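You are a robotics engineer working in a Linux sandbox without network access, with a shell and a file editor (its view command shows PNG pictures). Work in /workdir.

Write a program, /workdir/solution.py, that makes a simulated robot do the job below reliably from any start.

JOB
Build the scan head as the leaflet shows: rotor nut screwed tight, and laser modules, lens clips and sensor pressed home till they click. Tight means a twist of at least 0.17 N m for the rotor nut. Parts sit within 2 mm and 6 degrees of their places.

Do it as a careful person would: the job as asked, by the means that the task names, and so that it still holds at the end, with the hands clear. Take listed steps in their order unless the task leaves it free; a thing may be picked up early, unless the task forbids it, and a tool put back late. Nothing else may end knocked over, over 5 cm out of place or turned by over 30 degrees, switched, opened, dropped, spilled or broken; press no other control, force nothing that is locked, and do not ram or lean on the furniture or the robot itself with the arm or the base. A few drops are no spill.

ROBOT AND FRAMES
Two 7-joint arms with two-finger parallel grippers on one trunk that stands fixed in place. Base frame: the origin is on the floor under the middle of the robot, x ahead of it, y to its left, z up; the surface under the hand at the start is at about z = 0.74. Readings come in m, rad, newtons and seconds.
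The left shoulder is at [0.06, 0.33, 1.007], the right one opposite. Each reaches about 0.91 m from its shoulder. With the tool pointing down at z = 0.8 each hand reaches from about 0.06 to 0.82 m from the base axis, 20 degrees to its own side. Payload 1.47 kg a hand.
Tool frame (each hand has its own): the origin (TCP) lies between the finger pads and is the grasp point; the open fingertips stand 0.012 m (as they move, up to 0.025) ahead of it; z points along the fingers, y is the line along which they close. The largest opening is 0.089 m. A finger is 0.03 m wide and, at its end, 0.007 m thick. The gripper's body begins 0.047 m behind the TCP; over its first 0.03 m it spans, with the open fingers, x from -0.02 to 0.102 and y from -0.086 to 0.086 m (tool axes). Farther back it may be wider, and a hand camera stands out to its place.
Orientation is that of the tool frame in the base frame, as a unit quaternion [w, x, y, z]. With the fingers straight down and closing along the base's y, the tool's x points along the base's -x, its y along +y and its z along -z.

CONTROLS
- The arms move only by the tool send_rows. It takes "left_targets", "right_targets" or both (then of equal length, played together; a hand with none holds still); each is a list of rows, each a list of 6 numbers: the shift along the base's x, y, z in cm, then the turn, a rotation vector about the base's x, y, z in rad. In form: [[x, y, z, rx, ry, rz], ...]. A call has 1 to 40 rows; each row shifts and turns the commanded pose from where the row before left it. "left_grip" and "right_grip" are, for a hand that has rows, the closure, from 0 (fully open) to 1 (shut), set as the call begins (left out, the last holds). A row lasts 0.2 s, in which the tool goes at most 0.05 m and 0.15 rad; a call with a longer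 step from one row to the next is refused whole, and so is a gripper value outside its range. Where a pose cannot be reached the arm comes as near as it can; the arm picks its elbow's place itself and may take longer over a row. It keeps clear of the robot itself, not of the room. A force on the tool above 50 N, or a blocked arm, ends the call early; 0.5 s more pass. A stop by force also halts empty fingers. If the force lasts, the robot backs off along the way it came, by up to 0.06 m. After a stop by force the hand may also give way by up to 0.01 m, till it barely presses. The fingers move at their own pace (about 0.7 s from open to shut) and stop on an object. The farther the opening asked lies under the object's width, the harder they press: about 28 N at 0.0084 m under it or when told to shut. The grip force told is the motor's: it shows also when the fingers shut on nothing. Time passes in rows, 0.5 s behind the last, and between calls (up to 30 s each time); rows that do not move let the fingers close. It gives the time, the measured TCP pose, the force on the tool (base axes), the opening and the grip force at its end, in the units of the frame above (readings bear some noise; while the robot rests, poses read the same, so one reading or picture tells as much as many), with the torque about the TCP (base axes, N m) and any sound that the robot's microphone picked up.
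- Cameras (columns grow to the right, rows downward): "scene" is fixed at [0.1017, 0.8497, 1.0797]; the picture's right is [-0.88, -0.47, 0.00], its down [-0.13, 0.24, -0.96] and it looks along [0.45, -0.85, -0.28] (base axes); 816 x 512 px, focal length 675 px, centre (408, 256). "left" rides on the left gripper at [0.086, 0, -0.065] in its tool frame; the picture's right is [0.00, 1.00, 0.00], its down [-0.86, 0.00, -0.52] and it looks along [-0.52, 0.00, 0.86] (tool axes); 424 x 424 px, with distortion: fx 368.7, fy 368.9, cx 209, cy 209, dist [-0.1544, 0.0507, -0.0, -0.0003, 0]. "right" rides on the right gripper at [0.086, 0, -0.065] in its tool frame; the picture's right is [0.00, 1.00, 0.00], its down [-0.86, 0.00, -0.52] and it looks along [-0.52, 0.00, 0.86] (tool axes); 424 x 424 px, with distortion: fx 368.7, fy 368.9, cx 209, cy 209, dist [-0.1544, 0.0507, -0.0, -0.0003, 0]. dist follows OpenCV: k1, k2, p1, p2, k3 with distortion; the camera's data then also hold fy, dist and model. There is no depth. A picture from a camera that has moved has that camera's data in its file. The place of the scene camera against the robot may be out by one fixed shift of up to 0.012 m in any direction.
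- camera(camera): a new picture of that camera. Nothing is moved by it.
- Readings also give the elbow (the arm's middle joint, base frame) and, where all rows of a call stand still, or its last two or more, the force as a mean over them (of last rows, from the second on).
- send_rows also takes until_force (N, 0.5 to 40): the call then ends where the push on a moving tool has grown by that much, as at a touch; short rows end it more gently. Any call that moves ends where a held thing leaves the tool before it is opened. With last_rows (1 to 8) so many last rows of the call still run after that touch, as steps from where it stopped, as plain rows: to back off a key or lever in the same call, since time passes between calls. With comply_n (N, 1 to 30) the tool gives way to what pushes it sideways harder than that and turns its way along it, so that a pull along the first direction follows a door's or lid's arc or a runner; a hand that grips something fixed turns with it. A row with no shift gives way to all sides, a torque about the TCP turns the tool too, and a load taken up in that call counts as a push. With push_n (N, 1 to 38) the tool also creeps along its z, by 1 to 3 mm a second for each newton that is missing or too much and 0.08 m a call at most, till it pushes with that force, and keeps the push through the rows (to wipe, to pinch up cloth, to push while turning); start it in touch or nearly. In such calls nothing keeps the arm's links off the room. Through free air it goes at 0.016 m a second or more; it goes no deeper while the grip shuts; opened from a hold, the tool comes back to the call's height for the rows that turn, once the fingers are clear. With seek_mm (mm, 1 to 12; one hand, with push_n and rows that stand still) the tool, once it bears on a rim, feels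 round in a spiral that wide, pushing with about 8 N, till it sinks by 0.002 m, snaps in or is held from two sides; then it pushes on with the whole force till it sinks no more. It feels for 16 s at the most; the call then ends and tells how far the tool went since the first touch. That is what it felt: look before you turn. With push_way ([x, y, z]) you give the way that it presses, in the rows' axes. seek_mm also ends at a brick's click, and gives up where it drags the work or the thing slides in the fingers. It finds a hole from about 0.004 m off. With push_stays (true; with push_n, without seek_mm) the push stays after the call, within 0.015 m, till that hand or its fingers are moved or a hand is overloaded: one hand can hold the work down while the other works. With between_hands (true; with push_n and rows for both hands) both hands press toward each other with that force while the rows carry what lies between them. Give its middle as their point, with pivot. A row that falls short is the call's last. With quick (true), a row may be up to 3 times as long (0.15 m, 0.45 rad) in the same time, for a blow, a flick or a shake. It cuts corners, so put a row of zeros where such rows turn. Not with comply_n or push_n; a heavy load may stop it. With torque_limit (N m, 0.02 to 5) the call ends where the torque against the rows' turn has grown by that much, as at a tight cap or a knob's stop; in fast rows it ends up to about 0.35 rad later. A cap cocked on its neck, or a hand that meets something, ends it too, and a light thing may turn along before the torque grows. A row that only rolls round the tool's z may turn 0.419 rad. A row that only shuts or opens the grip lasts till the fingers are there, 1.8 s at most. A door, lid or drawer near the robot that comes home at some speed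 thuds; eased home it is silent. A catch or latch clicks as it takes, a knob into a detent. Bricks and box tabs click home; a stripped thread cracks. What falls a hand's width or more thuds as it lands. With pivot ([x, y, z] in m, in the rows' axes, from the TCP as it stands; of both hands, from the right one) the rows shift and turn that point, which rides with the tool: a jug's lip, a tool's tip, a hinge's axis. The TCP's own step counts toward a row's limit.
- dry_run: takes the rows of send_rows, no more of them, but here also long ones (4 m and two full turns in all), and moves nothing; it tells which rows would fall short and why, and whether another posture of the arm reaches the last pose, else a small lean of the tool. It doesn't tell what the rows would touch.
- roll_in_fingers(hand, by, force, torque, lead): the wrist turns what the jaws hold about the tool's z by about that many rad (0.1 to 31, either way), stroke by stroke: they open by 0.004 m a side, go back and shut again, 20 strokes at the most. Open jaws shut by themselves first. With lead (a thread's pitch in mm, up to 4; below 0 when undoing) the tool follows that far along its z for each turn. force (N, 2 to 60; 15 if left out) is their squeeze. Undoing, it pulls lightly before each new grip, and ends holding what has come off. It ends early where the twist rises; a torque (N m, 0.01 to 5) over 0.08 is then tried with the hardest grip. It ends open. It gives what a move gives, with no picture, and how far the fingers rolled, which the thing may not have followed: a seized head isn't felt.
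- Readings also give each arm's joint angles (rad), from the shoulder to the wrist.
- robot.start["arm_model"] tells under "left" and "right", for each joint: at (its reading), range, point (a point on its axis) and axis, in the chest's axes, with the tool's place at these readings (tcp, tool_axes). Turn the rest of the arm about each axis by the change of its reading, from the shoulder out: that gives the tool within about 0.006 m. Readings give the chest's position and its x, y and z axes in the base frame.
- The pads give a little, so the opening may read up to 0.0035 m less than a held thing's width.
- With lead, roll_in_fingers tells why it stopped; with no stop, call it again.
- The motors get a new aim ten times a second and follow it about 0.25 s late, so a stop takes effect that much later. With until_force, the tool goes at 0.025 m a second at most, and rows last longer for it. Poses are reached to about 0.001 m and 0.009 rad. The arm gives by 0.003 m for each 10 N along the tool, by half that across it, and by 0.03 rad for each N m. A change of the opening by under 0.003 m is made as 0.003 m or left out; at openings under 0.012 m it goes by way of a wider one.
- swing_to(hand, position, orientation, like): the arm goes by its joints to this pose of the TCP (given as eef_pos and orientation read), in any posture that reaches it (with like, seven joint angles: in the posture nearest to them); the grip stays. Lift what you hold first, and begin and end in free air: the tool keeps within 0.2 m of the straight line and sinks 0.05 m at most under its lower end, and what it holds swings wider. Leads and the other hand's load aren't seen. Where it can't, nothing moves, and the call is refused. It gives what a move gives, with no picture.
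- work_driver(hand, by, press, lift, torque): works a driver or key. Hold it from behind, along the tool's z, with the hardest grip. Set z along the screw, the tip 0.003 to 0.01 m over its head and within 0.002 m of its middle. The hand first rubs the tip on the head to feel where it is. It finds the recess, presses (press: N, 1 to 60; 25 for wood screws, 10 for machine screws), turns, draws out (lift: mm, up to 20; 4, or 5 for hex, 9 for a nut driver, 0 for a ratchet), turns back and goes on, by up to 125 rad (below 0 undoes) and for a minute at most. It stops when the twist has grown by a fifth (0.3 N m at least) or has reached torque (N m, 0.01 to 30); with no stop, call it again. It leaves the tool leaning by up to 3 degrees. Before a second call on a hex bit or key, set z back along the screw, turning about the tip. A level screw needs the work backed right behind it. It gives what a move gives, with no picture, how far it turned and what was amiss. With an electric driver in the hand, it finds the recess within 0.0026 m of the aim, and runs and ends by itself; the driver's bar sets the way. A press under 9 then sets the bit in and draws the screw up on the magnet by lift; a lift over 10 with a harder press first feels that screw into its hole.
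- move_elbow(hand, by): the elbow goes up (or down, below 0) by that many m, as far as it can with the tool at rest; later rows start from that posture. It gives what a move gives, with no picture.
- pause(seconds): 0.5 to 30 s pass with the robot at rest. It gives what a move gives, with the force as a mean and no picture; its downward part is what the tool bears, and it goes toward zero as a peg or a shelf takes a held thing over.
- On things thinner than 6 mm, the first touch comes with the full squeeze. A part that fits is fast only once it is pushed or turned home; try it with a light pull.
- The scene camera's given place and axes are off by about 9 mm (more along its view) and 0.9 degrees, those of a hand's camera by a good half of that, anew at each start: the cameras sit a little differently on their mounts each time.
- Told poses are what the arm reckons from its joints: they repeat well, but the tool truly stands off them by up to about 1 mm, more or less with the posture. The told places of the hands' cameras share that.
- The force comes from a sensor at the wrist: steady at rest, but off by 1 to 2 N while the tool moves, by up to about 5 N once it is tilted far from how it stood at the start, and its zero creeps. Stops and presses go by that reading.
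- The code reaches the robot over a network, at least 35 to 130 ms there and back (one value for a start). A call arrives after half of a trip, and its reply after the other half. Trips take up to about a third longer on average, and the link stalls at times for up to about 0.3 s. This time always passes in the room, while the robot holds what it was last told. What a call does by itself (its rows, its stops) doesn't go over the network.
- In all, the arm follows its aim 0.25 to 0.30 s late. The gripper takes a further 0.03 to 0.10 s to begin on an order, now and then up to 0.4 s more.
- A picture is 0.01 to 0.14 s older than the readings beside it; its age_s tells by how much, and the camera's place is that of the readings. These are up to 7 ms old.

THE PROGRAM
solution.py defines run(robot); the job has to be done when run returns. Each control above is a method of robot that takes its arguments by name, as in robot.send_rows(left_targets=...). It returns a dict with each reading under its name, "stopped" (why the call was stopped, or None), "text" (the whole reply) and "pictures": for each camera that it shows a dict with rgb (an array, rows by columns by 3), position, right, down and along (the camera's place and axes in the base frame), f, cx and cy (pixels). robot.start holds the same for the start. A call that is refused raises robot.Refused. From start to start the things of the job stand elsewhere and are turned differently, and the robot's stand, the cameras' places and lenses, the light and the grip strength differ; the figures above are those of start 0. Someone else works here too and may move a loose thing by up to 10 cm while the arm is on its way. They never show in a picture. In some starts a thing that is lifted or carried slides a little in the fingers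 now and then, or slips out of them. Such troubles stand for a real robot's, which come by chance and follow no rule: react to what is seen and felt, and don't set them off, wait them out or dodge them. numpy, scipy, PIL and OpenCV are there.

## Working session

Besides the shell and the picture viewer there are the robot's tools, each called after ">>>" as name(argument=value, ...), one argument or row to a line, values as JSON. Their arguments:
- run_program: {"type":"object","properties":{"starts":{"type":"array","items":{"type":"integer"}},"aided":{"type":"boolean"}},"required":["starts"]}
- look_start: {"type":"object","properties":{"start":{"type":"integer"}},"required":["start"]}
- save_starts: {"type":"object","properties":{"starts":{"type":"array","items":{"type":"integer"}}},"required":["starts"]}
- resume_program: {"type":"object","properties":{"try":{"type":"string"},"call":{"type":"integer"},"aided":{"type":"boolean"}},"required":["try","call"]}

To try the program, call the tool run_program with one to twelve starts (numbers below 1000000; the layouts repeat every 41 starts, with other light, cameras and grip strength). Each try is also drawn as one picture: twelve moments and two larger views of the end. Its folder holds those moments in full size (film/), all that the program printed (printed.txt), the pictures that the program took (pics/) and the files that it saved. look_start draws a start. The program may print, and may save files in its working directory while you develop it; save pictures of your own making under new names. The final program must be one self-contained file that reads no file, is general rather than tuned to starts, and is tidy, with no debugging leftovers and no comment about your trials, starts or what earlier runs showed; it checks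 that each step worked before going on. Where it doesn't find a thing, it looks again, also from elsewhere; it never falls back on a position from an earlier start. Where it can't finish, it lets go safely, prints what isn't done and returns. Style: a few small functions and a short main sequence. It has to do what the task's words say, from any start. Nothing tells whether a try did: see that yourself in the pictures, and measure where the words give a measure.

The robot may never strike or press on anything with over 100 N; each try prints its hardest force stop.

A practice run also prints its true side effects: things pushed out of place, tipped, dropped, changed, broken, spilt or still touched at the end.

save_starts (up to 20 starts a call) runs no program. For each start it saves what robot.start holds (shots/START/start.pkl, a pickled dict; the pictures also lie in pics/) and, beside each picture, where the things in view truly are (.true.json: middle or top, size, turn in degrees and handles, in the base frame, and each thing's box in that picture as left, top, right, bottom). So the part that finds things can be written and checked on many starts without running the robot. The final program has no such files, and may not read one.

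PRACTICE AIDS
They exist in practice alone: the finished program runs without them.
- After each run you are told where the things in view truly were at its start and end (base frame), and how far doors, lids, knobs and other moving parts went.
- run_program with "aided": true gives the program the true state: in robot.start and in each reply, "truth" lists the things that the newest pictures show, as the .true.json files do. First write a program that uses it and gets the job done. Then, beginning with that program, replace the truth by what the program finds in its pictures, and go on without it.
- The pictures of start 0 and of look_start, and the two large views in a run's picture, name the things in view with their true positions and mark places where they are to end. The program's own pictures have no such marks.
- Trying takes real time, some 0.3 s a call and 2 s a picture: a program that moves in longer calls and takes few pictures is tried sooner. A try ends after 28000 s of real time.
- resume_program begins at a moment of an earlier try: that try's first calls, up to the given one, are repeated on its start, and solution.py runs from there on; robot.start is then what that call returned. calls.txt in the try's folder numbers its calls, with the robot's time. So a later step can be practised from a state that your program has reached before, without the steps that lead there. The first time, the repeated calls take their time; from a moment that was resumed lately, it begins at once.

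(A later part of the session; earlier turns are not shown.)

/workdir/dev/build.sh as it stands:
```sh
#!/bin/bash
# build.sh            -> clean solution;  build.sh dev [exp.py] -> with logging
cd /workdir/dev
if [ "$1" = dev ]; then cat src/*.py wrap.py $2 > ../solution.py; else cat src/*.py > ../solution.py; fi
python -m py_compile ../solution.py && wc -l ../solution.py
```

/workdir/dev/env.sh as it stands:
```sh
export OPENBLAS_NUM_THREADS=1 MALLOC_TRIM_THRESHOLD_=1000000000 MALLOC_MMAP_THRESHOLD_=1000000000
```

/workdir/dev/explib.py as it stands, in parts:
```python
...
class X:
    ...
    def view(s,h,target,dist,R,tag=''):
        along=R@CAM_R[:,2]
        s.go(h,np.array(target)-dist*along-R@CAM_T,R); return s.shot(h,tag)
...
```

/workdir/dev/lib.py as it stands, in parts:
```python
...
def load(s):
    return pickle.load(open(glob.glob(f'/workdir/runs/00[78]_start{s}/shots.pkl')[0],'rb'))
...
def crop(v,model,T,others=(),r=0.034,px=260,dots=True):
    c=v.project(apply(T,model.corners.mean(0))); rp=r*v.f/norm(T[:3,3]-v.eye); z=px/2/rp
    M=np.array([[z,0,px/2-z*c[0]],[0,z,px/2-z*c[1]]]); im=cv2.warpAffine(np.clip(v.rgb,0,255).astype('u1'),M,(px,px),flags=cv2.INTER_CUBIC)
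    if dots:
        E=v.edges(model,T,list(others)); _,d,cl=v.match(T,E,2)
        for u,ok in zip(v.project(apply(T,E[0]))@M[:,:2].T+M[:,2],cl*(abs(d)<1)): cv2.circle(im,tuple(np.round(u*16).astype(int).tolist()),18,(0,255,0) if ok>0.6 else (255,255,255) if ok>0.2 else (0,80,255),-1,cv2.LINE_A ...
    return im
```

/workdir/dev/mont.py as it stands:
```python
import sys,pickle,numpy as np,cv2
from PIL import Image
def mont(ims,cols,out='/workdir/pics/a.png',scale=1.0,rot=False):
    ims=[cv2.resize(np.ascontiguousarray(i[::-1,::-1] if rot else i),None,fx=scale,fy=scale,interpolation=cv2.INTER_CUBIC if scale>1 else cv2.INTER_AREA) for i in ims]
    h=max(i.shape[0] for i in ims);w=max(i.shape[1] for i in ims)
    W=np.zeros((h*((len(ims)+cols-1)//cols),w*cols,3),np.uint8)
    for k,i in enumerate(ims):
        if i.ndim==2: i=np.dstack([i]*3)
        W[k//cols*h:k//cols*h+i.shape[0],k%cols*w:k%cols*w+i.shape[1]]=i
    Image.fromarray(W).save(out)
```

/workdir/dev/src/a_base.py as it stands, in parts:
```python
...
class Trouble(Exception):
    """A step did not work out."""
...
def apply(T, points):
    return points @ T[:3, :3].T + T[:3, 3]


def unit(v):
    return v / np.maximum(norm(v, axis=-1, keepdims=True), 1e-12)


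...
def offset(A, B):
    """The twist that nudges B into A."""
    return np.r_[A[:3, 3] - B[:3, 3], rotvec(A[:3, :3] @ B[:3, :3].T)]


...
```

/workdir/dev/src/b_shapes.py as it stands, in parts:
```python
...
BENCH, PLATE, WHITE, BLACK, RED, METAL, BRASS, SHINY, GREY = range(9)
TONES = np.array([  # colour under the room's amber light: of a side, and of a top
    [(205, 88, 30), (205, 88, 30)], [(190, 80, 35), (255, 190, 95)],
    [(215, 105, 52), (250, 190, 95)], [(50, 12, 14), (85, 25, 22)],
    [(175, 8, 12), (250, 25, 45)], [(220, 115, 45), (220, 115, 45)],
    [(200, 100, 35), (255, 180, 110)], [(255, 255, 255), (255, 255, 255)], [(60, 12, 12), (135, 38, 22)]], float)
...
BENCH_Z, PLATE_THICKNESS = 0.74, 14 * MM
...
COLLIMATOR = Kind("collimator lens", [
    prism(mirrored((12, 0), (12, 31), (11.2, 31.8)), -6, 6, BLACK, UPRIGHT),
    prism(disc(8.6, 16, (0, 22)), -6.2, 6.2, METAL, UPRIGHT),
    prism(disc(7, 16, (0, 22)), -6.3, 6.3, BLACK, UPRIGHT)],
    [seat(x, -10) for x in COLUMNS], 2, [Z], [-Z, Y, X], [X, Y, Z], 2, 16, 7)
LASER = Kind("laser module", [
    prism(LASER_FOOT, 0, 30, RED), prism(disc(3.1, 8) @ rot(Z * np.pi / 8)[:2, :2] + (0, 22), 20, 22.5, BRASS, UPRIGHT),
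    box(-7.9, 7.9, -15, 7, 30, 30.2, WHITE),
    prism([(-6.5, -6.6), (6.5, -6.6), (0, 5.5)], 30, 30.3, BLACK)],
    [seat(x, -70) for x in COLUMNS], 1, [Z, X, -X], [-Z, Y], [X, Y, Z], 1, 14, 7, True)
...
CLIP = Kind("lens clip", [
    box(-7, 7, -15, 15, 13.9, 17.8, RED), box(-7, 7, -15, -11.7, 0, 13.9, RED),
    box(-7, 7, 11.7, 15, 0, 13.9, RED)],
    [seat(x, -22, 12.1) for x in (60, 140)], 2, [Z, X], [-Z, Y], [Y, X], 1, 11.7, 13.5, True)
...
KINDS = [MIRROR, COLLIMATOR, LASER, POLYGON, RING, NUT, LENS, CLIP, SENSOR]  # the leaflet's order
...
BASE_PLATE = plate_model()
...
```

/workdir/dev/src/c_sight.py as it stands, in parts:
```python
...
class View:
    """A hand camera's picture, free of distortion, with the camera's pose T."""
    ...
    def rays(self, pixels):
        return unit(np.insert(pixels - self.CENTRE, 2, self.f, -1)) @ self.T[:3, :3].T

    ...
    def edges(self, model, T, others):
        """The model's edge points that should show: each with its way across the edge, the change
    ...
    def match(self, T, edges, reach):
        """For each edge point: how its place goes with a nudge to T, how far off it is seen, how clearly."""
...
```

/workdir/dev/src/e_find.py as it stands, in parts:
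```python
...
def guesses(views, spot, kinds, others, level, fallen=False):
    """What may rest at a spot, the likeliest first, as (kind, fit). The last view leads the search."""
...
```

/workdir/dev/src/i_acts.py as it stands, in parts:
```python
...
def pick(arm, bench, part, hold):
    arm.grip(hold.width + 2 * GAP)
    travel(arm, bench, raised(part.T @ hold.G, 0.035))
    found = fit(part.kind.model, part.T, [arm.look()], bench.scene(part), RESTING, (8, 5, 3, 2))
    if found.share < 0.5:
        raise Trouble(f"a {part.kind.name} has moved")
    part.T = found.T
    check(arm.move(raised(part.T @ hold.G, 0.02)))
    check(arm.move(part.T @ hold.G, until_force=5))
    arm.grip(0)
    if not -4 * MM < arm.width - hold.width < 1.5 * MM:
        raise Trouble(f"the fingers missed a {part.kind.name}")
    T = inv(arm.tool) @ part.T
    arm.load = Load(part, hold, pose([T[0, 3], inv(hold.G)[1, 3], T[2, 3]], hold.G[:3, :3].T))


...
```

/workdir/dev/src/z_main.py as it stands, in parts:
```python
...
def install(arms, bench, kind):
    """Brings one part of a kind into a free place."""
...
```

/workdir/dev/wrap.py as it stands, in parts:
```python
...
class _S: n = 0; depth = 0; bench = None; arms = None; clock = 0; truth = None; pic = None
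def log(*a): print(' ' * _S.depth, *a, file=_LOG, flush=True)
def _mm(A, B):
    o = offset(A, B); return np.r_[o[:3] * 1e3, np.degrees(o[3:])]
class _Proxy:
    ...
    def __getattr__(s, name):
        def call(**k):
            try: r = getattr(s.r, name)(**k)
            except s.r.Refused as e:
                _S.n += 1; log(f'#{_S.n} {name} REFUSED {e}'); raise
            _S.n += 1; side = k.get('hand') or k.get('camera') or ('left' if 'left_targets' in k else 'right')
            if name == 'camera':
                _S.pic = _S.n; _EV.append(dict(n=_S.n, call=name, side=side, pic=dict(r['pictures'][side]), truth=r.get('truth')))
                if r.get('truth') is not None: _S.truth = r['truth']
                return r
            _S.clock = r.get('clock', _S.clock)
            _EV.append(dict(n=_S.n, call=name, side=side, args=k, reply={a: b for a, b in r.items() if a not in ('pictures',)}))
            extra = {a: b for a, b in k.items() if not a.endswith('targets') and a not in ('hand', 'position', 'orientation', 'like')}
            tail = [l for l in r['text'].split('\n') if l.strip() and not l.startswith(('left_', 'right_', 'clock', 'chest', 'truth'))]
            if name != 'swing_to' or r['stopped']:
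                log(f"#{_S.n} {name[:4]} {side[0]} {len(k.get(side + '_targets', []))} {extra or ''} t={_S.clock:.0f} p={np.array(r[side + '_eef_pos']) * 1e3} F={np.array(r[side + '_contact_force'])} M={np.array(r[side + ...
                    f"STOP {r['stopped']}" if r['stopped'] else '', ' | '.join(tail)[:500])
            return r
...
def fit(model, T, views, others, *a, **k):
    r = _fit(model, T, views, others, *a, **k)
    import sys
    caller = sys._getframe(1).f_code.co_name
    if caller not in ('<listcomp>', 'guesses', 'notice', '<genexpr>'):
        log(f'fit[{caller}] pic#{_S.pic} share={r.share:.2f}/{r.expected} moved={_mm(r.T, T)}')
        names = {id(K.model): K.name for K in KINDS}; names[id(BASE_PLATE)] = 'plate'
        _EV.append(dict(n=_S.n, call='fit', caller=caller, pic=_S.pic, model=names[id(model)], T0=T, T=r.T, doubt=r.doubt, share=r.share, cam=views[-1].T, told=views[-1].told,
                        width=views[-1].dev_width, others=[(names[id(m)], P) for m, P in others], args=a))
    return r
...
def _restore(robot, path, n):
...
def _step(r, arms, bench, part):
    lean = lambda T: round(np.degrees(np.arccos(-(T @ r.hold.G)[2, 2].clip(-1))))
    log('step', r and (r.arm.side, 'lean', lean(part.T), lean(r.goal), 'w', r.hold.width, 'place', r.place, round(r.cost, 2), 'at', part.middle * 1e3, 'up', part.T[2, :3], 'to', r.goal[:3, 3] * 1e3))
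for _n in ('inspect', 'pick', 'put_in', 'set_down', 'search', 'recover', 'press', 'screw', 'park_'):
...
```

```bash
cd /workdir/dev; . ./env.sh; cat >> lib.py <<'E'
MODELS={K.name:K.model for K in KINDS}; MODELS['plate']=BASE_PLATE; KIND={K.name:K for K in KINDS}
def events(run):
    d=glob.glob(f'/workdir/runs/{run:03d}_*' if isinstance(run,int) else f'/workdir/runs/{run}')[0]; return pickle.load(open(d+'/events.pkl','rb'))
def view_of(E,f):
    p=next(e for e in E if e['call']=='camera' and e['n']==f['pic'])['pic']
    v=View(p,f['width'],inv(f['told'])@f['cam']); return v,[(MODELS[n],T) for n,T in f['others']]
def mm(A,B):
    o=offset(A,B); return np.r_[o[:3]*1e3,np.degrees(o[3:])]
E
cat > show.py <<'E'
exec(open('lib.py').read())
# show.py run caller|pic,pic [max]
E=events(int(sys.argv[1]) if sys.argv[1].isdigit() else sys.argv[1]); sel=sys.argv[2]; F=[e for e in E if e['call']=='fit' and (e['caller']==sel or (str(e['pic']) in sel.split(',') and e['model']!='plate'))]
ims=[]
for f in F[:int(sys.argv[3]) if len(sys.argv)>3 else 8]:
    v,o=view_of(E,f); m=MODELS[f['model']]; r=KIND[f['model']].radius*1.25
    ims+= [crop(v,m,f['T'],o,r=r,px=380,dots=False),crop(v,m,f['T'],o,r=r,px=380)]; print(f['pic'],f['caller'],f['model'],round(f['share'],2))
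mont(ims,4)
E
python show.py 9 see_load 6; python - <<'E'
exec(open('lib.py').read())
E=events(9)
print([e for e in E if e['n']==65][0]['reply']['text'])
print([e for e in E if e['n']==61][0]['truth'][:3])
E
```

```text
61 see_load beam mirror 0.85
63 see_load beam mirror 0.75
84 see_load beam mirror 0.66
86 see_load beam mirror 0.8
103 see_load beam mirror 0.65
105 see_load beam mirror 0.82
clock: 172.3
left_eef_pos: [0.2704, 0.5794, 1.0495]
left_orientation: [0.0, 0.435, 0.9, 0.002]
left_contact_force: [-0.4, 0.3, -0.2]
left_mean force: [-0.43, 0.3, -0.23]
left_wrist_torque: [-0.06, -0.06, 0.02]
left_width: 0.0888
left_grasp_force: 0.2
left_joint angles: [-0.857, -0.527, -0.009, 2.293, -0.005, 1.37, 1.377]
left_elbow: [-0.0071, 0.2531, 1.2868]
right_eef_pos: [0.4441, 0.0659, 0.7977]
right_orientation: [0.021, 0.377, 0.926, -0.011]
right_contact_force: [0.2, 0.5, 1.2]
right_mean force: [-1.22, -1.17, 6.63]
right_wrist_torque: [-0.07, 0.04, 0.0]
right_width: 0.012
right_grasp_force: 27.6
right_joint angles: [0.82, 0.494, -0.007, 1.89, -0.063, 0.763, -1.508]
right_elbow: [0.1861, -0.1952, 1.2401]
right joints allow a turn about the tool's z of: [5.236, -2.094]
the right tool went since the first touch: [-0.0003, -0.0011, -0.0052]
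chest position: [-0.0001, 0.0001, 1.007]
chest axes: [[1.0, 0.0, 0.0], [0.0, 1.0, 0.0], [0.0, 0.0, 1.0]]
stopped in row 1 (right hand): it sank and bears again, or is held from two sides; the commanded pose is now the measured one
[{'name': 'collimator lens', 'centre': [0.319, 0.276, 0.756], 'size': [0.024, 0.012, 0.032], 'yaw': -169.0, 'tilt': 0, 'foot_top_z': [0.74, 0.772]}, {'name': 'beam mirror', 'centre': [0.499, 0.381, 0.757], 'size': [0.028, 0.012, 0.034], 'yaw': 56.0, 'tilt': 0, 'foot_top_z': [0.74, 0.774]}, {'name': 'collimator lens', 'centre': [0.24, 0.176, 0.756], 'size': [0.024, 0.012, 0.032], 'yaw': 94.0, 'tilt': 0, 'foot_top_z': [0.74, 0.772]}]
```

View /workdir/pics/a.png

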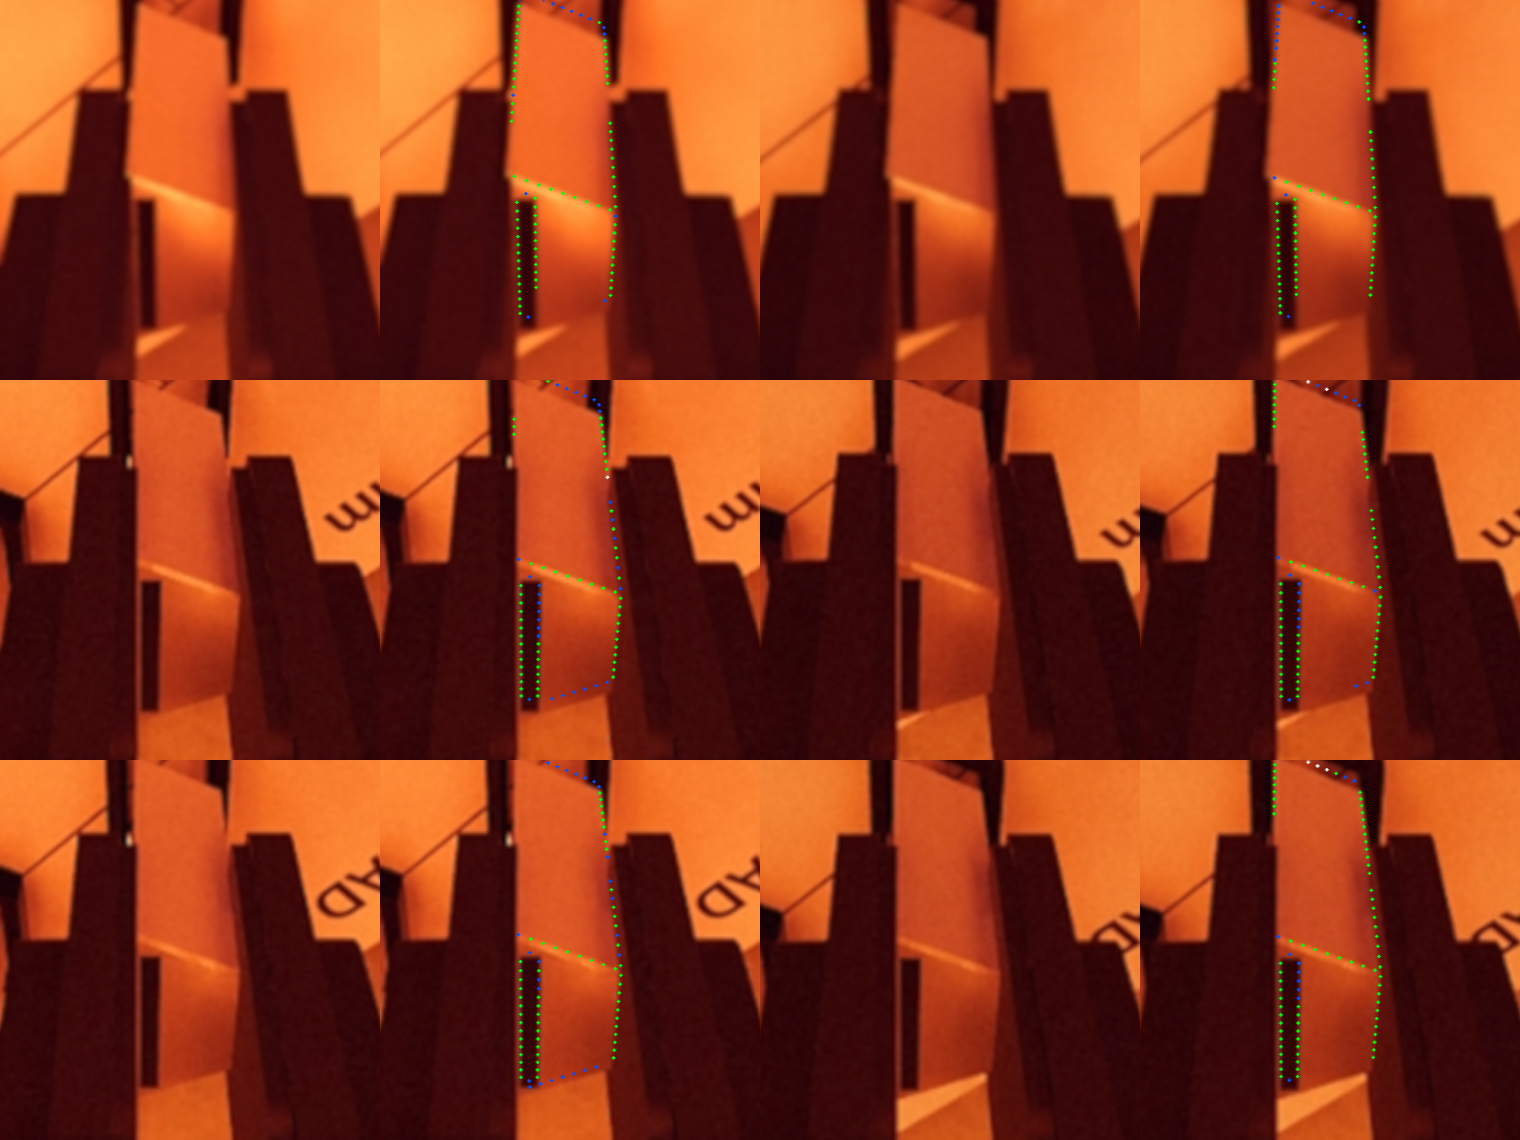

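```bash
cd /workdir/dev; . ./env.sh; python - <<'E'
exec(open('lib.py').read())
E=events(9); F=[e for e in E if e['call']=='fit' and e['caller']=='see_load'][::2]
ims=[]
for f in F:
    v,o=view_of(E,f); m=MODELS[f['model']]
    ims.append(crop(v,m,f['T0'],o,r=0.032,px=420))
    Ed=v.edges(m,f['T0'],o); J,d,cl=v.match(f['T0'],Ed,3)
for f in [e for e in E if e['call']=='fit' and e['caller']=='pick']:
    v,o=view_of(E,f); m=MODELS[f['model']]
    ims.append(crop(v,m,f['T'],o,r=0.032,px=420))
mont(ims,4)
E
```

```text
(no output)
```

View /workdir/pics/a.png

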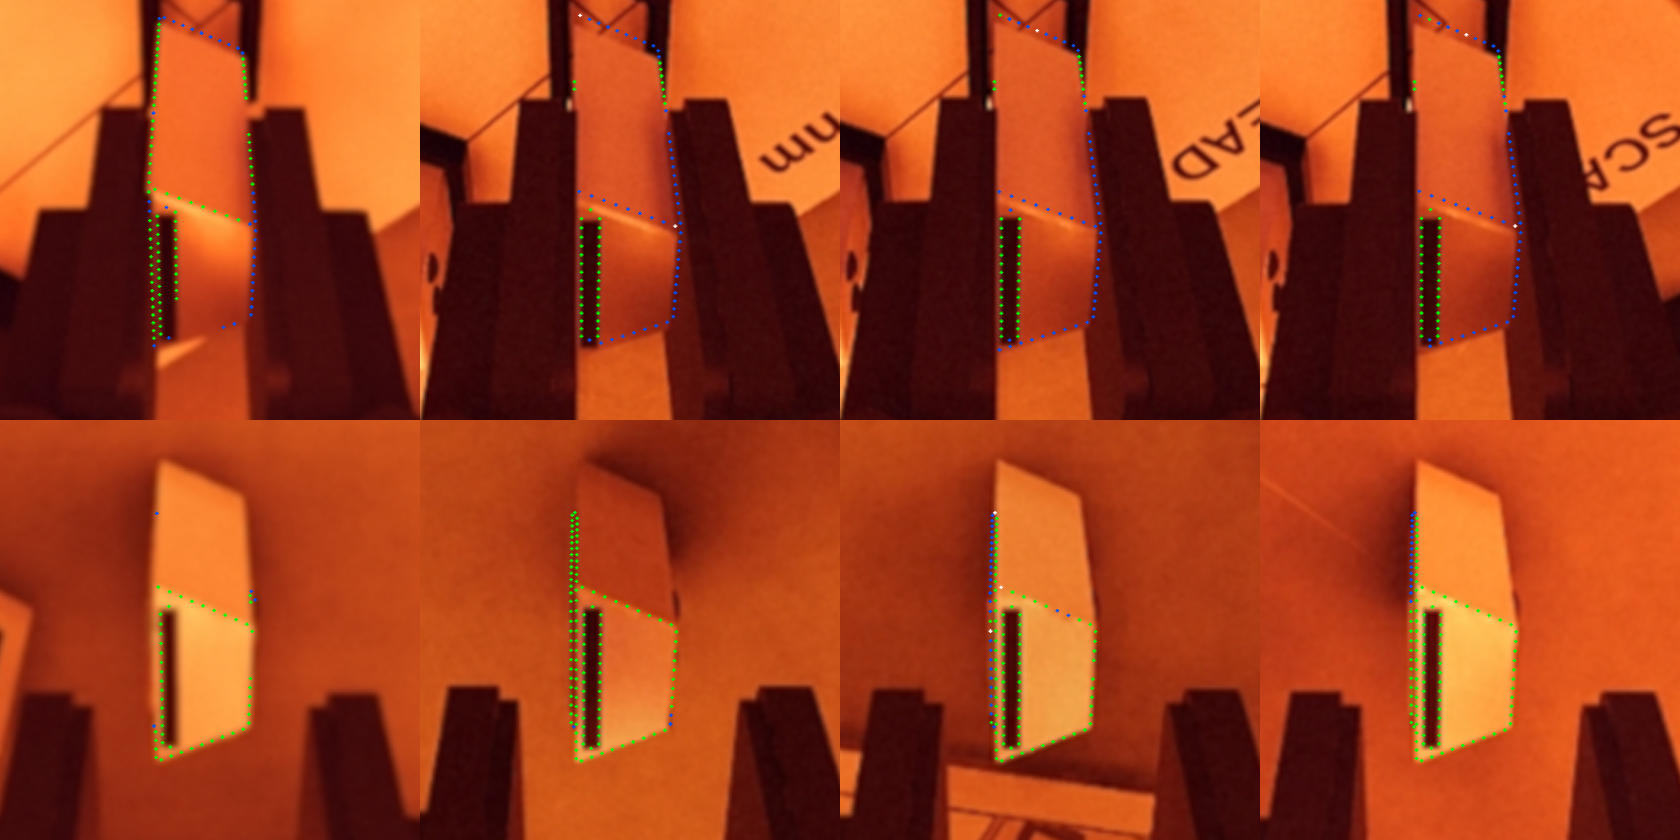

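```bash
cd /workdir/dev; python - <<'E'
p='src/i_acts.py'; s=open(p).read()
s=s.replace("""    if found.share < 0.5:
        raise Trouble(f"a {load.part.kind.name} has shifted in the fingers")
    load.T = inv(view.tool) @ found.T
""","")
open(p,'w').write(s)
p='wrap.py'; s=open(p).read()
s=s.replace("not l.startswith(('left_', 'right_', 'clock', 'chest', 'truth'))","not l.startswith(('left_', 'right_', 'clock', 'chest', 'truth', 'stopped', 'left joints', 'right joints'))")
s=s.replace("""f"STOP {r['stopped']}" if r['stopped'] else ''""","""f"STOP {r['stopped'].split(': ', 1)[-1].split('; the commanded')[0]}" if r['stopped'] else ''""")
s=s.replace("""            if name != 'swing_to' or r['stopped']:""","""            extra = {a: round(b, 2) if isinstance(b, float) else b for a, b in extra.items()}
            if name != 'swing_to' and (extra or tail) or r['stopped']:""")
s=s.replace("""        log(f'fit[{caller}] pic#{_S.pic} share={r.share:.2f}/{r.expected} moved={_mm(r.T, T)}')
""","""        kind = next((K for K in KINDS if K.model is model), None); true = ''
        if kind and _S.truth:
            c = apply(T, kind.middle); t = min(_S.truth, key=lambda t: norm(c - t['centre']))
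            if norm(c - t['centre']) < 0.03: true = f"truth-prior={(t['centre'] - c) * 1e3} tilt={t['tilt']} yaw={t['yaw']}"
        log(f'fit[{caller}] pic#{_S.pic} share={r.share:.2f}/{r.expected} moved={_mm(r.T, T)} {true}')
""")
s=s.replace("r.hold.width, 'place', r.place, round(r.cost, 2), 'at', part.middle * 1e3, 'up', part.T[2, :3], 'to', r.goal[:3, 3] * 1e3))","float(r.hold.width), 'place', r.place, round(float(r.cost), 2), f'at {part.middle * 1e3} up {part.T[2, :3]} to {r.goal[:3, 3] * 1e3}'))")
open(p,'w').write(s)
E
cat > x1.py <<'E'
def experiment(robot):
    arms, bench = _restore(robot, '/workdir/runs/009_start0/states.pkl', 128)
    for kind in (COLLIMATOR, LASER):
        for _ in range(4): install(arms, bench, kind)
E
./build.sh dev x1.py
```

```text
1212 ../solution.py
```

>>> resume_program(
  try="009_start0",
  call=128,
  aided=true,
)

```text
start 0: the program ran to its end; ended at 508 s after 92 calls; force stops 0; side effects: none; picture: runs/010_start0/film.png
truly, at the start (base frame, m): collimator lens middle [0.319, 0.276, 0.756], turned -169.0 degrees; beam mirror middle [0.499, 0.381, 0.757], turned 56.0 degrees; collimator lens middle [0.24, 0.176, 0.756], turned 94.0 degrees; beam mirror middle [0.588, 0.023, 0.757], turned -124.0 degrees; collimator lens middle [0.557, 0.19, 0.756], turned -3.0 degrees; beam mirror middle [0.578, 0.065, 0.757], turned 0.0 degrees; collimator lens middle [0.405, 0.356, 0.756], turned 149.0 degrees; beam mirror middle [0.605, 0.156, 0.757], turned 11.0 degrees; polygon mirror middle [0.289, -0.193, 0.746], turned -94.0 degrees; clamp ring middle [0.25, -0.026, 0.744], turned -175.0 degrees; long scan lens middle [0.394, -0.151, 0.753], turned -62.0 degrees; laser module middle [0.344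, 0.348, 0.75], turned 34.0 degrees; laser module middle [0.702, 0.305, 0.75], turned -136.0 degrees; laser module middle [0.581, 0.262, 0.75], turned -44.0 degrees; laser module middle [0.258, 0.355, 0.75], turned -103.0 degrees; rotor nut middle [0.493, -0.135, 0.748], turned 56.0 degrees
truly, at the end (base frame, m): collimator lens middle [0.39, 0.115, 0.77], turned 90.0 degrees; beam mirror middle [0.445, 0.215, 0.771], turned -45.0 degrees; collimator lens middle [0.39, 0.165, 0.77], turned -90.0 degrees; beam mirror middle [0.445, 0.115, 0.771], turned -45.0 degrees; collimator lens middle [0.39, 0.215, 0.77], turned 89.0 degrees; beam mirror middle [0.445, 0.065, 0.771], turned -45.0 degrees; collimator lens middle [0.39, 0.065, 0.77], turned -90.0 degrees; beam mirror middle [0.445, 0.165, 0.771], turned -45.0 degrees; polygon mirror middle [0.289, -0.193, 0.746], turned -94.0 degrees; clamp ring middle [0.25, -0.026, 0.744], turned -175.0 degrees; long scan lens middle [0.394, -0.151, 0.753], turned -62.0 degrees; laser module middle [0.344, 0.348, 0.75], turned 34.0 degrees; laser module middle [0.702, 0.305, 0.75], turned -136.0 degrees; laser module middle [0.581, 0.262, 0.75], turned -44.0 degrees; laser module middle [0.258, 0.355, 0.75], turned -103.0 degrees; rotor nut middle [0.493, -0.135, 0.748], turned 56.0 degrees
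^^^^^^^^^^^^^^^^^^
  File "solution.py", line 1149, in g
    r = f(*a, **k)
  File "solution.py", line 1093, in install
    pick(step.arm, bench, part, step.hold)
    ~~~~^^^^^^^^^^^^^^^^^^^^^^^^^^^^^^^^^^
  File "solution.py", line 1149, in g
    r = f(*a, **k)
  File "solution.py", line 1019, in pick
    raise Trouble(f"a {part.kind.name} has moved")
<run_path>.Trouble: a laser module has moved
```

```bash
cd /workdir; cut -c1-250 runs/010_*/log.txt | head -150
```

```text
 > install ['collimator lens'] n=128 real=91 cpu=0
  > inspect ['collimator lens'] n=128 real=91 cpu=0
  > next_step ['collimator lens'] n=130 real=93 cpu=2
   step ('right', 'lean', 0, 0, 'w', 0.0126, 'place', 1, 0.24, 'at [240.32 175.42 755.97] up [-0.  0.  1.] to [390.5  165.41 753.62]')
  > pick ['right', 'collimator lens'] n=130 real=95 cpu=3
   #131 send r 1 {'right_grip': 0.75} t=300 p=[ 270.1 -579.3 1049.7] F=[0.  0.4 0.3] M=[-0.07  0.    0.  ] w=22.0  
   #137 send r 4 {'until_force': 8} t=316 p=[240.4 176.1 816.6] F=[0.  0.4 0.4] M=[-0.07  0.    0.01] w=22.0  
   fit[pick] pic#138 share=1.00/90 moved=[ 0.19  0.96  0.36  0.   -0.14 -0.7 ] truth-prior=[-0.32  0.58  0.03] tilt=0 yaw=94.0
   #140 send r 1 {'until_force': 5} t=319 p=[240.9 176.  782.4] F=[0.3 0.3 0.5] M=[-0.06  0.04  0.  ] w=22.0  
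   #141 send r 1 {'right_grip': 1.0} t=320 p=[240.9 175.9 782.3] F=[0.4 0.4 0.5] M=[-0.07  0.06  0.01] w=12.0  
  > put_in ['right'] n=141 real=102 cpu=3
   #144 send r 1 {'until_force': 8} t=327 p=[390.6 166.2 814.5] F=[-0.1  0.4  0.2] M=[-0.07 -0.01  0.  ] w=12.0  
   fit[see_load] pic#145 share=1.00/15 moved=[-0.01  1.32  1.71  1.31 -0.01 -0.02] truth-prior=[-0.22 -0.34  0.64] tilt=0 yaw=-90.0
   fit[line_up] pic#145 share=0.90/995 moved=[-0.12  0.33  0.24 -0.04 -0.01  0.01] 
   #146 send r 1 {'until_force': 4} t=332 p=[390.4 167.  805.5] F=[0.4 0.3 0.3] M=[-0.05  0.06  0.01] w=12.0  
   fit[see_load] pic#147 share=0.00/0 moved=[0. 0. 0. 0. 0. 0.] truth-prior=[-0.84 -0.22  0.33] tilt=0 yaw=-90.0
   fit[line_up] pic#147 share=0.86/905 moved=[-0.05  0.12  0.43 -0.05 -0.06 -0.  ] 
   #148 send r 6 {'until_force': 4} t=337 p=[390.6 166.2 801.7] F=[-0.2  0.4  0.5] M=[-0.06  0.    0.  ] w=12.0 STOP the force on the tool changed by as much as was asked 
   #149 send r 1 {'push_n': 10, 'seek_mm': 2} t=343 p=[389.3 165.3 796.3] F=[ 0.  -0.1  1.9] M=[-0.06  0.03  0.01] w=12.0 STOP it sank and bears again, or is held from two sides the right tool went since the first touch: [-0.0013, -0.001, -0.0054]
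   #150 send r 1 {'right_grip': 0.75} t=344 p=[389.3 165.4 796.1] F=[0.1 0.4 0.4] M=[-0.06  0.02  0.01] w=22.8  
   fit[put_in] pic#152 share=1.00/9 moved=[-0.05  0.02  0.22 -0.02  0.    0.12] truth-prior=[-0.43 -0.54  0.13] tilt=0 yaw=-90.0
  state kept at call 152
 > install ['collimator lens'] n=152 real=122 cpu=12
  > inspect ['collimator lens'] n=152 real=122 cpu=12
  > next_step ['collimator lens'] n=159 real=126 cpu=13
   step ('left', 'lean', 0, 0, 'w', 0.0126, 'place', 0, 0.26, 'at [557.61 190.44 756.04] up [-0. -0.  1.] to [390.56 215.41 753.61]')
  > pick ['left', 'collimator lens'] n=159 real=127 cpu=13
   #160 send l 1 {'left_grip': 0.75} t=359 p=[561.2 202.5 853.3] F=[-0.2 -0.2 -0.2] M=[ 0.02 -0.05  0.01] w=22.0  
   fit[pick] pic#162 share=1.00/92 moved=[ 0.05 -0.12  0.43 -0.02 -0.01 -0.12] truth-prior=[-0.61 -0.44 -0.04] tilt=0 yaw=-3.0
   #164 send l 1 {'until_force': 5} t=364 p=[557.7 189.9 782.7] F=[-0.1 -0.3 -0.3] M=[ 0.03 -0.03  0.01] w=22.0  
   #165 send l 1 {'left_grip': 1.0} t=364 p=[557.7 190.  782.5] F=[-0.1 -0.2 -0.3] M=[ 0.02 -0.03  0.  ] w=12.0  
  > put_in ['left'] n=165 real=129 cpu=14
   #168 send l 1 {'until_force': 8} t=370 p=[390.5 215.2 814.8] F=[-0.1  0.  -0.5] M=[ 0.   -0.04  0.  ] w=12.0  
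   fit[see_load] pic#169 share=1.00/9 moved=[ 0.    0.25  0.05  0.08 -0.02 -0.01] truth-prior=[-0.6  -0.69 -0.91] tilt=0 yaw=90.0
   fit[line_up] pic#169 share=0.94/736 moved=[-0.23 -0.46  0.38 -0.19  0.07  0.09] 
   #170 send l 1 {'until_force': 4} t=376 p=[389.6 214.8 805.5] F=[-0.2 -0.2 -0.5] M=[ 0.03 -0.04  0.  ] w=12.0  
   fit[see_load] pic#171 share=0.89/9 moved=[ 0.   -0.64  0.03  0.05  0.01  0.  ] truth-prior=[-0.18 -1.04 -0.86] tilt=0 yaw=90.0
   fit[line_up] pic#171 share=0.85/646 moved=[ 0.04 -0.56  0.38 -0.18  0.07  0.09] 
   #172 send l 7 {'until_force': 4} t=402 p=[390.1 214.6 803.2] F=[-0.2  0.1 -0.1] M=[ 0.03 -0.01  0.  ] w=12.0 STOP the force on the tool changed by as much as was asked 
   #173 send l 1 {'push_n': 10, 'seek_mm': 2} t=420 p=[390.6 216.1 797.9] F=[ 0.7 -1.2  6.3] M=[-0.01 -0.08  0.  ] w=12.0  the left tool went since the first touch: [0.0003, 0.0008, -0.005]
   #174 send l 1 {'left_grip': 0.75} t=421 p=[390.5 216.1 797.9] F=[ 0.1 -0.1 -0.4] M=[0.01 0.   0.  ] w=22.8  
   fit[put_in] pic#176 share=1.00/11 moved=[-0.    0.02 -0.03 -0.01 -0.26 -0.83] truth-prior=[-0.39  0.12  0.52] tilt=0 yaw=89.0
  state kept at call 176
 > install ['collimator lens'] n=176 real=186 cpu=44
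  > inspect ['collimator lens'] n=176 real=186 cpu=44
  > next_step ['collimator lens'] n=178 real=188 cpu=45
   step ('left', 'lean', 0, 0, 'w', 0.0126, 'place', 2, 0.26, 'at [319.29 276.56 755.8 ] up [0. 0. 1.] to [390.45 115.41 753.64]')
  > pick ['left', 'collimator lens'] n=178 real=189 cpu=45
   #179 send l 1 {'left_grip': 0.75} t=426 p=[319.2 287.8 853.5] F=[ 0.  -0.3 -0.5] M=[ 0.05 -0.01  0.01] w=22.8  
   fit[pick] pic#181 share=0.99/86 moved=[ 0.43 -0.92  0.4  -0.03  0.01  2.7 ] truth-prior=[-0.29 -0.56  0.2 ] tilt=0 yaw=-169.0
   #183 send l 1 {'until_force': 5} t=434 p=[319.4 275.8 781.7] F=[-0.1 -0.1 -0.2] M=[ 0.01 -0.02  0.01] w=22.8  
   #184 send l 1 {'left_grip': 1.0} t=435 p=[319.4 275.8 781.8] F=[-0.1 -0.2 -0.2] M=[ 0.02 -0.01  0.01] w=12.0  
  > put_in ['left'] n=184 real=192 cpu=45
   #187 send l 1 {'until_force': 8} t=445 p=[390.1 115.7 813.7] F=[-0.2 -0.1 -0.6] M=[ 0.01 -0.05  0.  ] w=12.0  
   fit[see_load] pic#188 share=1.00/20 moved=[ 0.05 -0.02 -1.   -2.52  0.03 -0.06] truth-prior=[-0.73  0.77 -2.47] tilt=1 yaw=90.0
   fit[line_up] pic#188 share=0.91/735 moved=[-0.12 -0.83  0.29 -0.08  0.03  0.07] 
   #189 send l 1 {'until_force': 4} t=449 p=[390.6 114.6 805.1] F=[-0.2 -0.3 -0.6] M=[ 0.04 -0.04  0.  ] w=12.0  
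   fit[see_load] pic#190 share=0.94/17 moved=[-0.02  0.66 -0.33 -0.66  0.03  0.03] truth-prior=[ 0.1   0.31 -1.82] tilt=1 yaw=90.0
   fit[line_up] pic#190 share=0.88/675 moved=[-0.17 -0.72  0.28 -0.09 -0.02  0.04] 
   #191 send l 7 {'until_force': 4} t=454 p=[390.6 114.6 803.7] F=[-0.3 -0.3 -0.2] M=[ 0.03 -0.04  0.01] w=12.0 STOP the force on the tool changed by as much as was asked 
   #192 send l 1 {'push_n': 10, 'seek_mm': 2} t=457 p=[390.1 115.6 798.4] F=[ 0.1 -0.3  0.6] M=[ 0.04 -0.03  0.01] w=12.0 STOP it sank and bears again, or is held from two sides the left tool went since the first touch: [-0.0005, 0.0012, -0.005]
   #193 send l 1 {'left_grip': 0.75} t=458 p=[390.  115.6 798.3] F=[ 0.  -0.1 -0.3] M=[ 0.01 -0.02  0.02] w=22.8  
   fit[put_in] pic#195 share=1.00/10 moved=[-0.11  0.01  0.22 -0.03 -0.14 -0.44] truth-prior=[-0.24  0.29  0.24] tilt=0 yaw=90.0
  state kept at call 195
 > install ['collimator lens'] n=195 real=211 cpu=53
  > inspect ['collimator lens'] n=195 real=211 cpu=53
  > next_step ['collimator lens'] n=197 real=213 cpu=54
   step ('left', 'lean', 0, 0, 'w', 0.0126, 'place', 3, 0.38, 'at [405.82 355.54 755.92] up [-0. -0.  1.] to [390.39  65.41 753.65]')
  > pick ['left', 'collimator lens'] n=197 real=213 cpu=54
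   #198 send l 1 {'left_grip': 0.75} t=463 p=[395.1 361.6 853.5] F=[ 0.  -0.2 -0.2] M=[ 0.02 -0.02  0.  ] w=22.8  
   fit[pick] pic#200 share=1.00/92 moved=[-0.63  0.26  0.31  0.06 -0.04  0.19] truth-prior=[-0.82  0.46  0.08] tilt=0 yaw=149.0
   #202 send l 1 {'until_force': 5} t=470 p=[404.7 356.  782. ] F=[ 0.  -0.2 -0.3] M=[ 0.02 -0.01  0.01] w=22.8  
   #203 send l 1 {'left_grip': 1.0} t=471 p=[404.6 356.1 782. ] F=[ 0.  -0.3 -0.1] M=[0.03 0.   0.01] w=12.0  
  > put_in ['left'] n=203 real=216 cpu=54
   #206 send l 1 {'until_force': 8} t=478 p=[390.2  64.7 814.7] F=[-0.1 -0.3 -0.3] M=[ 0.03 -0.04  0.01] w=12.0  
   fit[see_load] pic#207 share=1.00/12 moved=[ 0.   -0.78 -1.02 -2.96  0.04  0.02] truth-prior=[-0.44 -0.61 -2.09] tilt=0 yaw=-90.0
   fit[line_up] pic#207 share=0.92/708 moved=[-0.12 -0.67  0.24 -0.08  0.02  0.05] 
   #208 send l 1 {'until_force': 4} t=482 p=[390.3  63.8 805.4] F=[-0.1 -0.2 -0.4] M=[ 0.04 -0.03  0.01] w=12.0  
   fit[see_load] pic#209 share=1.00/12 moved=[ 0.   -0.83 -1.08 -3.21  0.06  0.02] truth-prior=[-0.4   0.03 -1.93] tilt=0 yaw=-90.0
   fit[line_up] pic#209 share=0.90/592 moved=[-0.29 -0.76  0.21 -0.08 -0.02  0.06] 
   #210 send l 7 {'until_force': 4} t=485 p=[390.4  63.8 803.7] F=[ 0.  -0.2 -0.1] M=[0.03 0.   0.01] w=12.0 STOP the force on the tool changed by as much as was asked 
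   #211 send l 1 {'push_n': 10, 'seek_mm': 2} t=488 p=[389.6  64.8 798.7] F=[-0.4 -0.1  0.5] M=[ 0.05 -0.03  0.  ] w=12.0 STOP it sank and bears again, or is held from two sides the left tool went since the first touch: [-0.0008, 0.0007, -0.005]
   #212 send l 1 {'left_grip': 0.75} t=488 p=[389.7  64.7 798.6] F=[-0.3 -0.2 -0.3] M=[ 0.02 -0.05  0.  ] w=22.8  
   fit[put_in] pic#214 share=1.00/17 moved=[ 0.29 -0.34  0.16  0.12 -0.12 -0.26] truth-prior=[-0.1   0.33  0.22] tilt=0 yaw=-90.0
  state kept at call 214
 > install ['laser module'] n=214 real=230 cpu=59
  > inspect ['laser module'] n=214 real=230 cpu=59
  > next_step ['laser module'] n=216 real=234 cpu=62
   step ('left', 'lean', 25, 65, 'w', 0.04, 'place', None, 3.37, 'at [580.22 262.37 749.72] up [-1.    0.01 -0.  ] to [578.6  254.06 740.  ]')
  > pick ['left', 'laser module'] n=216 real=240 cpu=68
   #217 send l 1 {'left_grip': 0.44} t=502 p=[571.6 272.3 847.9] F=[-0.1 -0.2 -0.3] M=[ 0.02 -0.03  0.  ] w=50.0  
   #219 send l 1 {'until_force': 8} t=508 p=[570.8 251.6 806.2] F=[-0.5 -0.1 -0.6] M=[ 0.04 -0.1   0.  ] w=50.0  
   fit[pick] pic#220 share=0.48/190 moved=[-1.06 -0.71  0.72  0.58 -0.48 -0.36] truth-prior=[ 0.78 -0.37  0.28] tilt=90 yaw=-44.0
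   TROUBLE pick a laser module has moved
  TROUBLE install a laser module has moved
 Traceback (most recent call last):
  File "solution.py", line 1203, in run
    globals().get('experiment', _run)(robot)
    ~~~~~~~~~~~~~~~~~~~~~~~~~~~~~~~~~^^^^^^^
  File "solution.py", line 1212, in experiment
    for _ in range(4): install(arms, bench, kind)
                       ~~~~~~~^^^^^^^^^^^^^^^^^^^
  File "solution.py", line 1149, in g
    r = f(*a, **k)
  File "solution.py", line 1093, in install
    pick(step.arm, bench, part, step.hold)
    ~~~~^^^^^^^^^^^^^^^^^^^^^^^^^^^^^^^^^^
  File "solution.py", line 1149, in g
    r = f(*a, **k)
  File "solution.py", line 1019, in pick
    raise Trouble(f"a {part.kind.name} has moved")
<run_path>.Trouble: a laser module has moved

 END n=220 t=508.3 real=244 cpu=68
```

```bash
cd /workdir/dev; . ./env.sh; python - <<'E'
exec(open('lib.py').read())
E=events(10); ims=[]
for f in [e for e in E if e['call']=='fit' and e['caller']=='see_load'][::2]:
    v,o=view_of(E,f); m=MODELS[f['model']]
    ims.append(crop(v,m,f['T0'],o,r=0.032,px=420))
for f in [e for e in E if e['call']=='fit' and e['pic']==171]:
    v,o=view_of(E,f); t=time.time(); fit(MODELS[f['model']],f['T0'],[v],o,*f['args']); print(time.time()-t)
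f=[e for e in E if e['call']=='fit' and e['caller']=='pick'][-1]
v,o=view_of(E,f); m=MODELS[f['model']]
ims+=[crop(v,m,f['T0'],o,r=0.036,px=420,dots=False),crop(v,m,f['T0'],o,r=0.036,px=420),crop(v,m,f['T'],o,r=0.036,px=420)]
ims.append([e for e in E if e['n']==216][0]['pic']['rgb'][:420,:420])
mont(ims,4)
E
sed -n 40,48p ../runs/010_start0/calls.txt
```

```text
0.05665135383605957
4.686164140701294
40 102.7 s swing_to
41 102.8 s camera
42 129.6 s send_rows
43 131.5 s swing_to
44 133.5 s swing_to
45 135.8 s swing_to
46 138.2 s swing_to
47 138.2 s camera
48 141.2 s send_rows
```

View /workdir/pics/a.png

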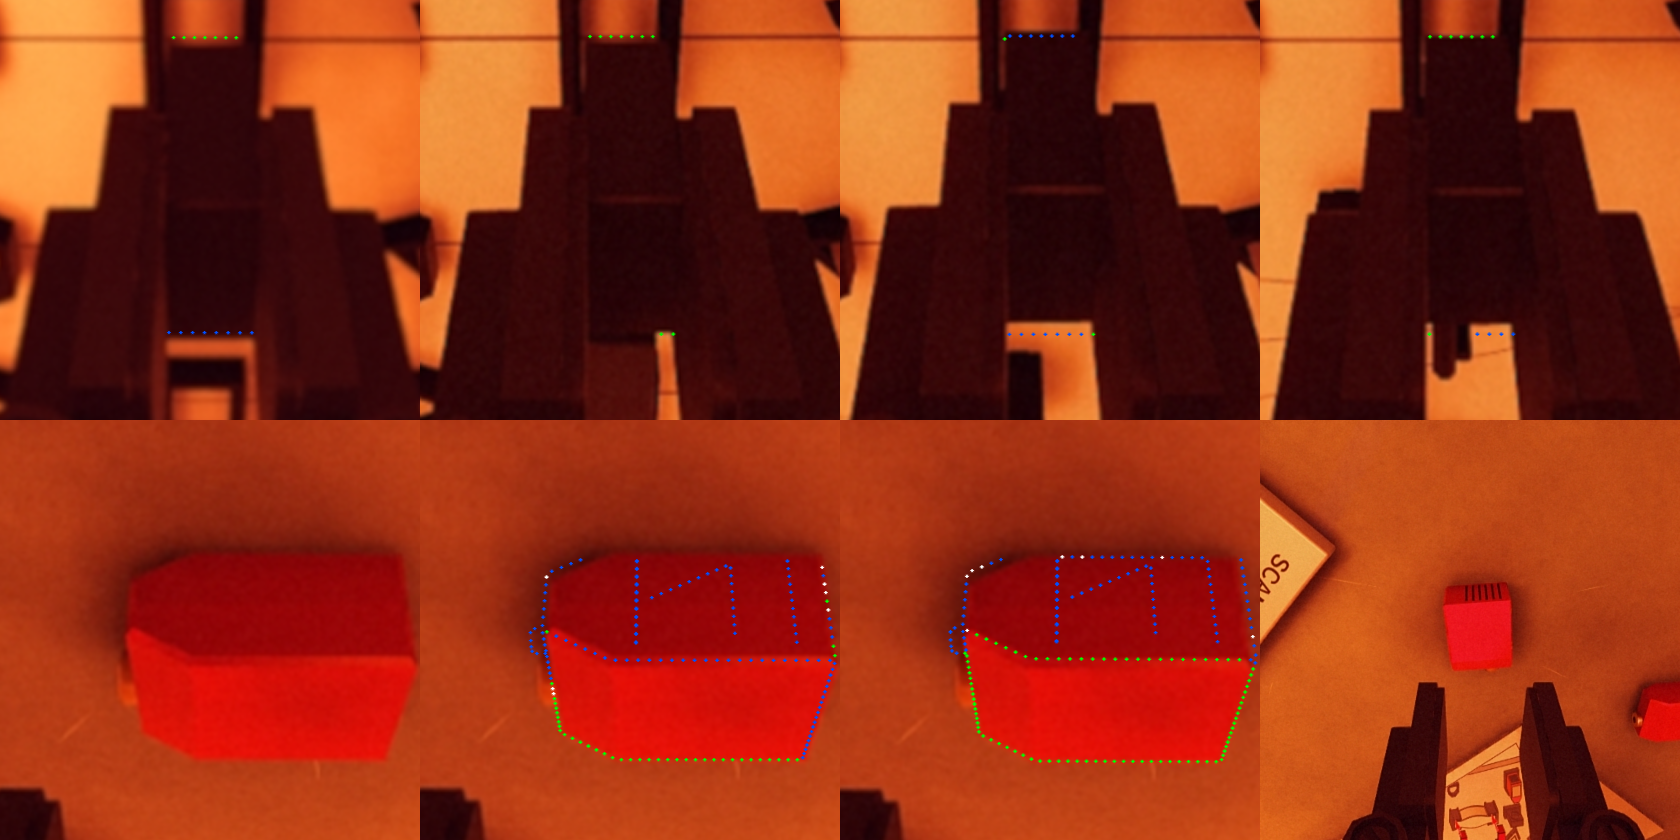

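```bash
cd /workdir/dev; . ./env.sh; python - <<'E'
exec(open('lib.py').read())
import cProfile,pstats
E=events(10)
f=[e for e in E if e['call']=='fit' and e['pic']==171][1]
v,o=view_of(E,f)
for i in range(2):
    t=time.time(); fit(MODELS[f['model']],f['T0'],[v],o,*f['args']); print(time.time()-t)
pr=cProfile.Profile(); pr.enable(); fit(MODELS[f['model']],f['T0'],[v],o,*f['args']); pr.disable(); pstats.Stats(pr).sort_stats('tottime').print_stats(4)
print(len(BASE_PLATE.points),len(BASE_PLATE.planes),BASE_PLATE.sides.max(),len(o))
E
python -c "import threadpoolctl" ; nproc; cat /sys/kernel/mm/transparent_hugepage/enabled; uname -a
```

```text
2.926555633544922
0.4578266143798828
         5991 function calls in 0.486 seconds

   Ordered by: internal time
   List reduced from 144 to 4 due to restriction <4>

   ncalls  tottime  percall  cumtime  percall filename:lineno(function)
        2    0.357    0.179    0.425    0.213 <string>:286(cast)
      278    0.042    0.000    0.042    0.000 {method 'reduce' of 'numpy.ufunc' objects}
       88    0.018    0.000    0.018    0.000 {method 'nonzero' of 'numpy.ndarray' objects}
       12    0.014    0.001    0.014    0.001 {remap}


6924 79 34 16
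2
always [madvise] never
Linux vm 7.3.0-fc-v793 #1 SMP PREEMPT_DYNAMIC Tue Jan  1 00:00:00 UTC 1980 x86_64 GNU/LinuxTraceback (most recent call last):
  File "<string>", line 1, in <module>
    import threadpoolctl
ModuleNotFoundError: No module named 'threadpoolctl'
```

```bash
cd /workdir/dev; python - <<'E'
exec(open('lib.py').read())
import resource
old=cast
def cast2(eye, rays, scene):
    depth, colour = np.full(len(rays), np.inf), np.tile(TONES[BENCH, 0], (len(rays), 1))
    axis = unit(rays.sum(0))
    fan = norm(rays - axis, axis=1).max(initial=0)
    for model, T in scene:
        origin = (eye - T[:3, 3]) @ T[:3, :3]
        to = model.middles - origin
        far = norm(to, axis=1)
        for piece in np.flatnonzero(norm(to - far[:, None] * (axis @ T[:3, :3]), axis=1) < 1.2 * model.radii + fan * far):
            ray = np.flatnonzero((rays @ (T[:3, :3] @ to[piece])) ** 2 > far[piece] ** 2 - model.radii[piece] ** 2)
            if not len(ray): continue
            planes = model.planes[piece,:model.sides[piece]]
            normals = planes[:, :3] @ T[:3, :3].T
            slope = normals @ rays[ray].T + 1e-12
            t = (planes[:, 3] - planes[:, :3] @ origin)[:, None] / slope
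            entering = np.where(slope < 0, t, -np.inf)
            first = entering.max(0)
            hit = (first > 0) & (first < np.minimum(np.where(slope > 0, t, np.inf).min(0), depth[ray]))
            side, top = TONES[model.materials[piece]]
            depth[ray[hit]], colour[ray[hit]] = first[hit], side + np.maximum(normals[entering[:, hit].argmax(0), 2:], 0) * (top - side)
    return depth, colour
E=events(10)
f=[e for e in E if e['call']=='fit' and e['pic']==171][1]
v,o=view_of(E,f)
g=[e for e in E if e['call']=='fit' and e['caller']=='pick'][-1]; w,o2=view_of(E,g)
for c in (cast2,old,cast2):
    cast=c
    t=time.time(); r=fit(MODELS[f['model']],f['T0'],[v],o,*f['args']); t1=time.time()-t
    t=time.time(); G=guesses([w],apply(g['T'],LASER.middle),[LASER,CLIP],o2,BENCH_Z); print(t1,time.time()-t,r.share,[(k.name,round(x.evidence,2)) for k,x in G[:3]])
E
```

```text
0.15327835083007812 1.1135931015014648 0.8453825976626439 [('laser module', np.float64(3.77)), ('laser module', np.float64(2.36)), ('laser module', np.float64(1.64))]
2.5523929595947266 1.2006309032440186 0.8453825976626439 [('laser module', np.float64(3.77)), ('laser module', np.float64(2.36)), ('laser module', np.float64(1.64))]
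0.14281654357910156 1.1855201721191406 0.8453825976626439 [('laser module', np.float64(3.77)), ('laser module', np.float64(2.36)), ('laser module', np.float64(1.64))]
```

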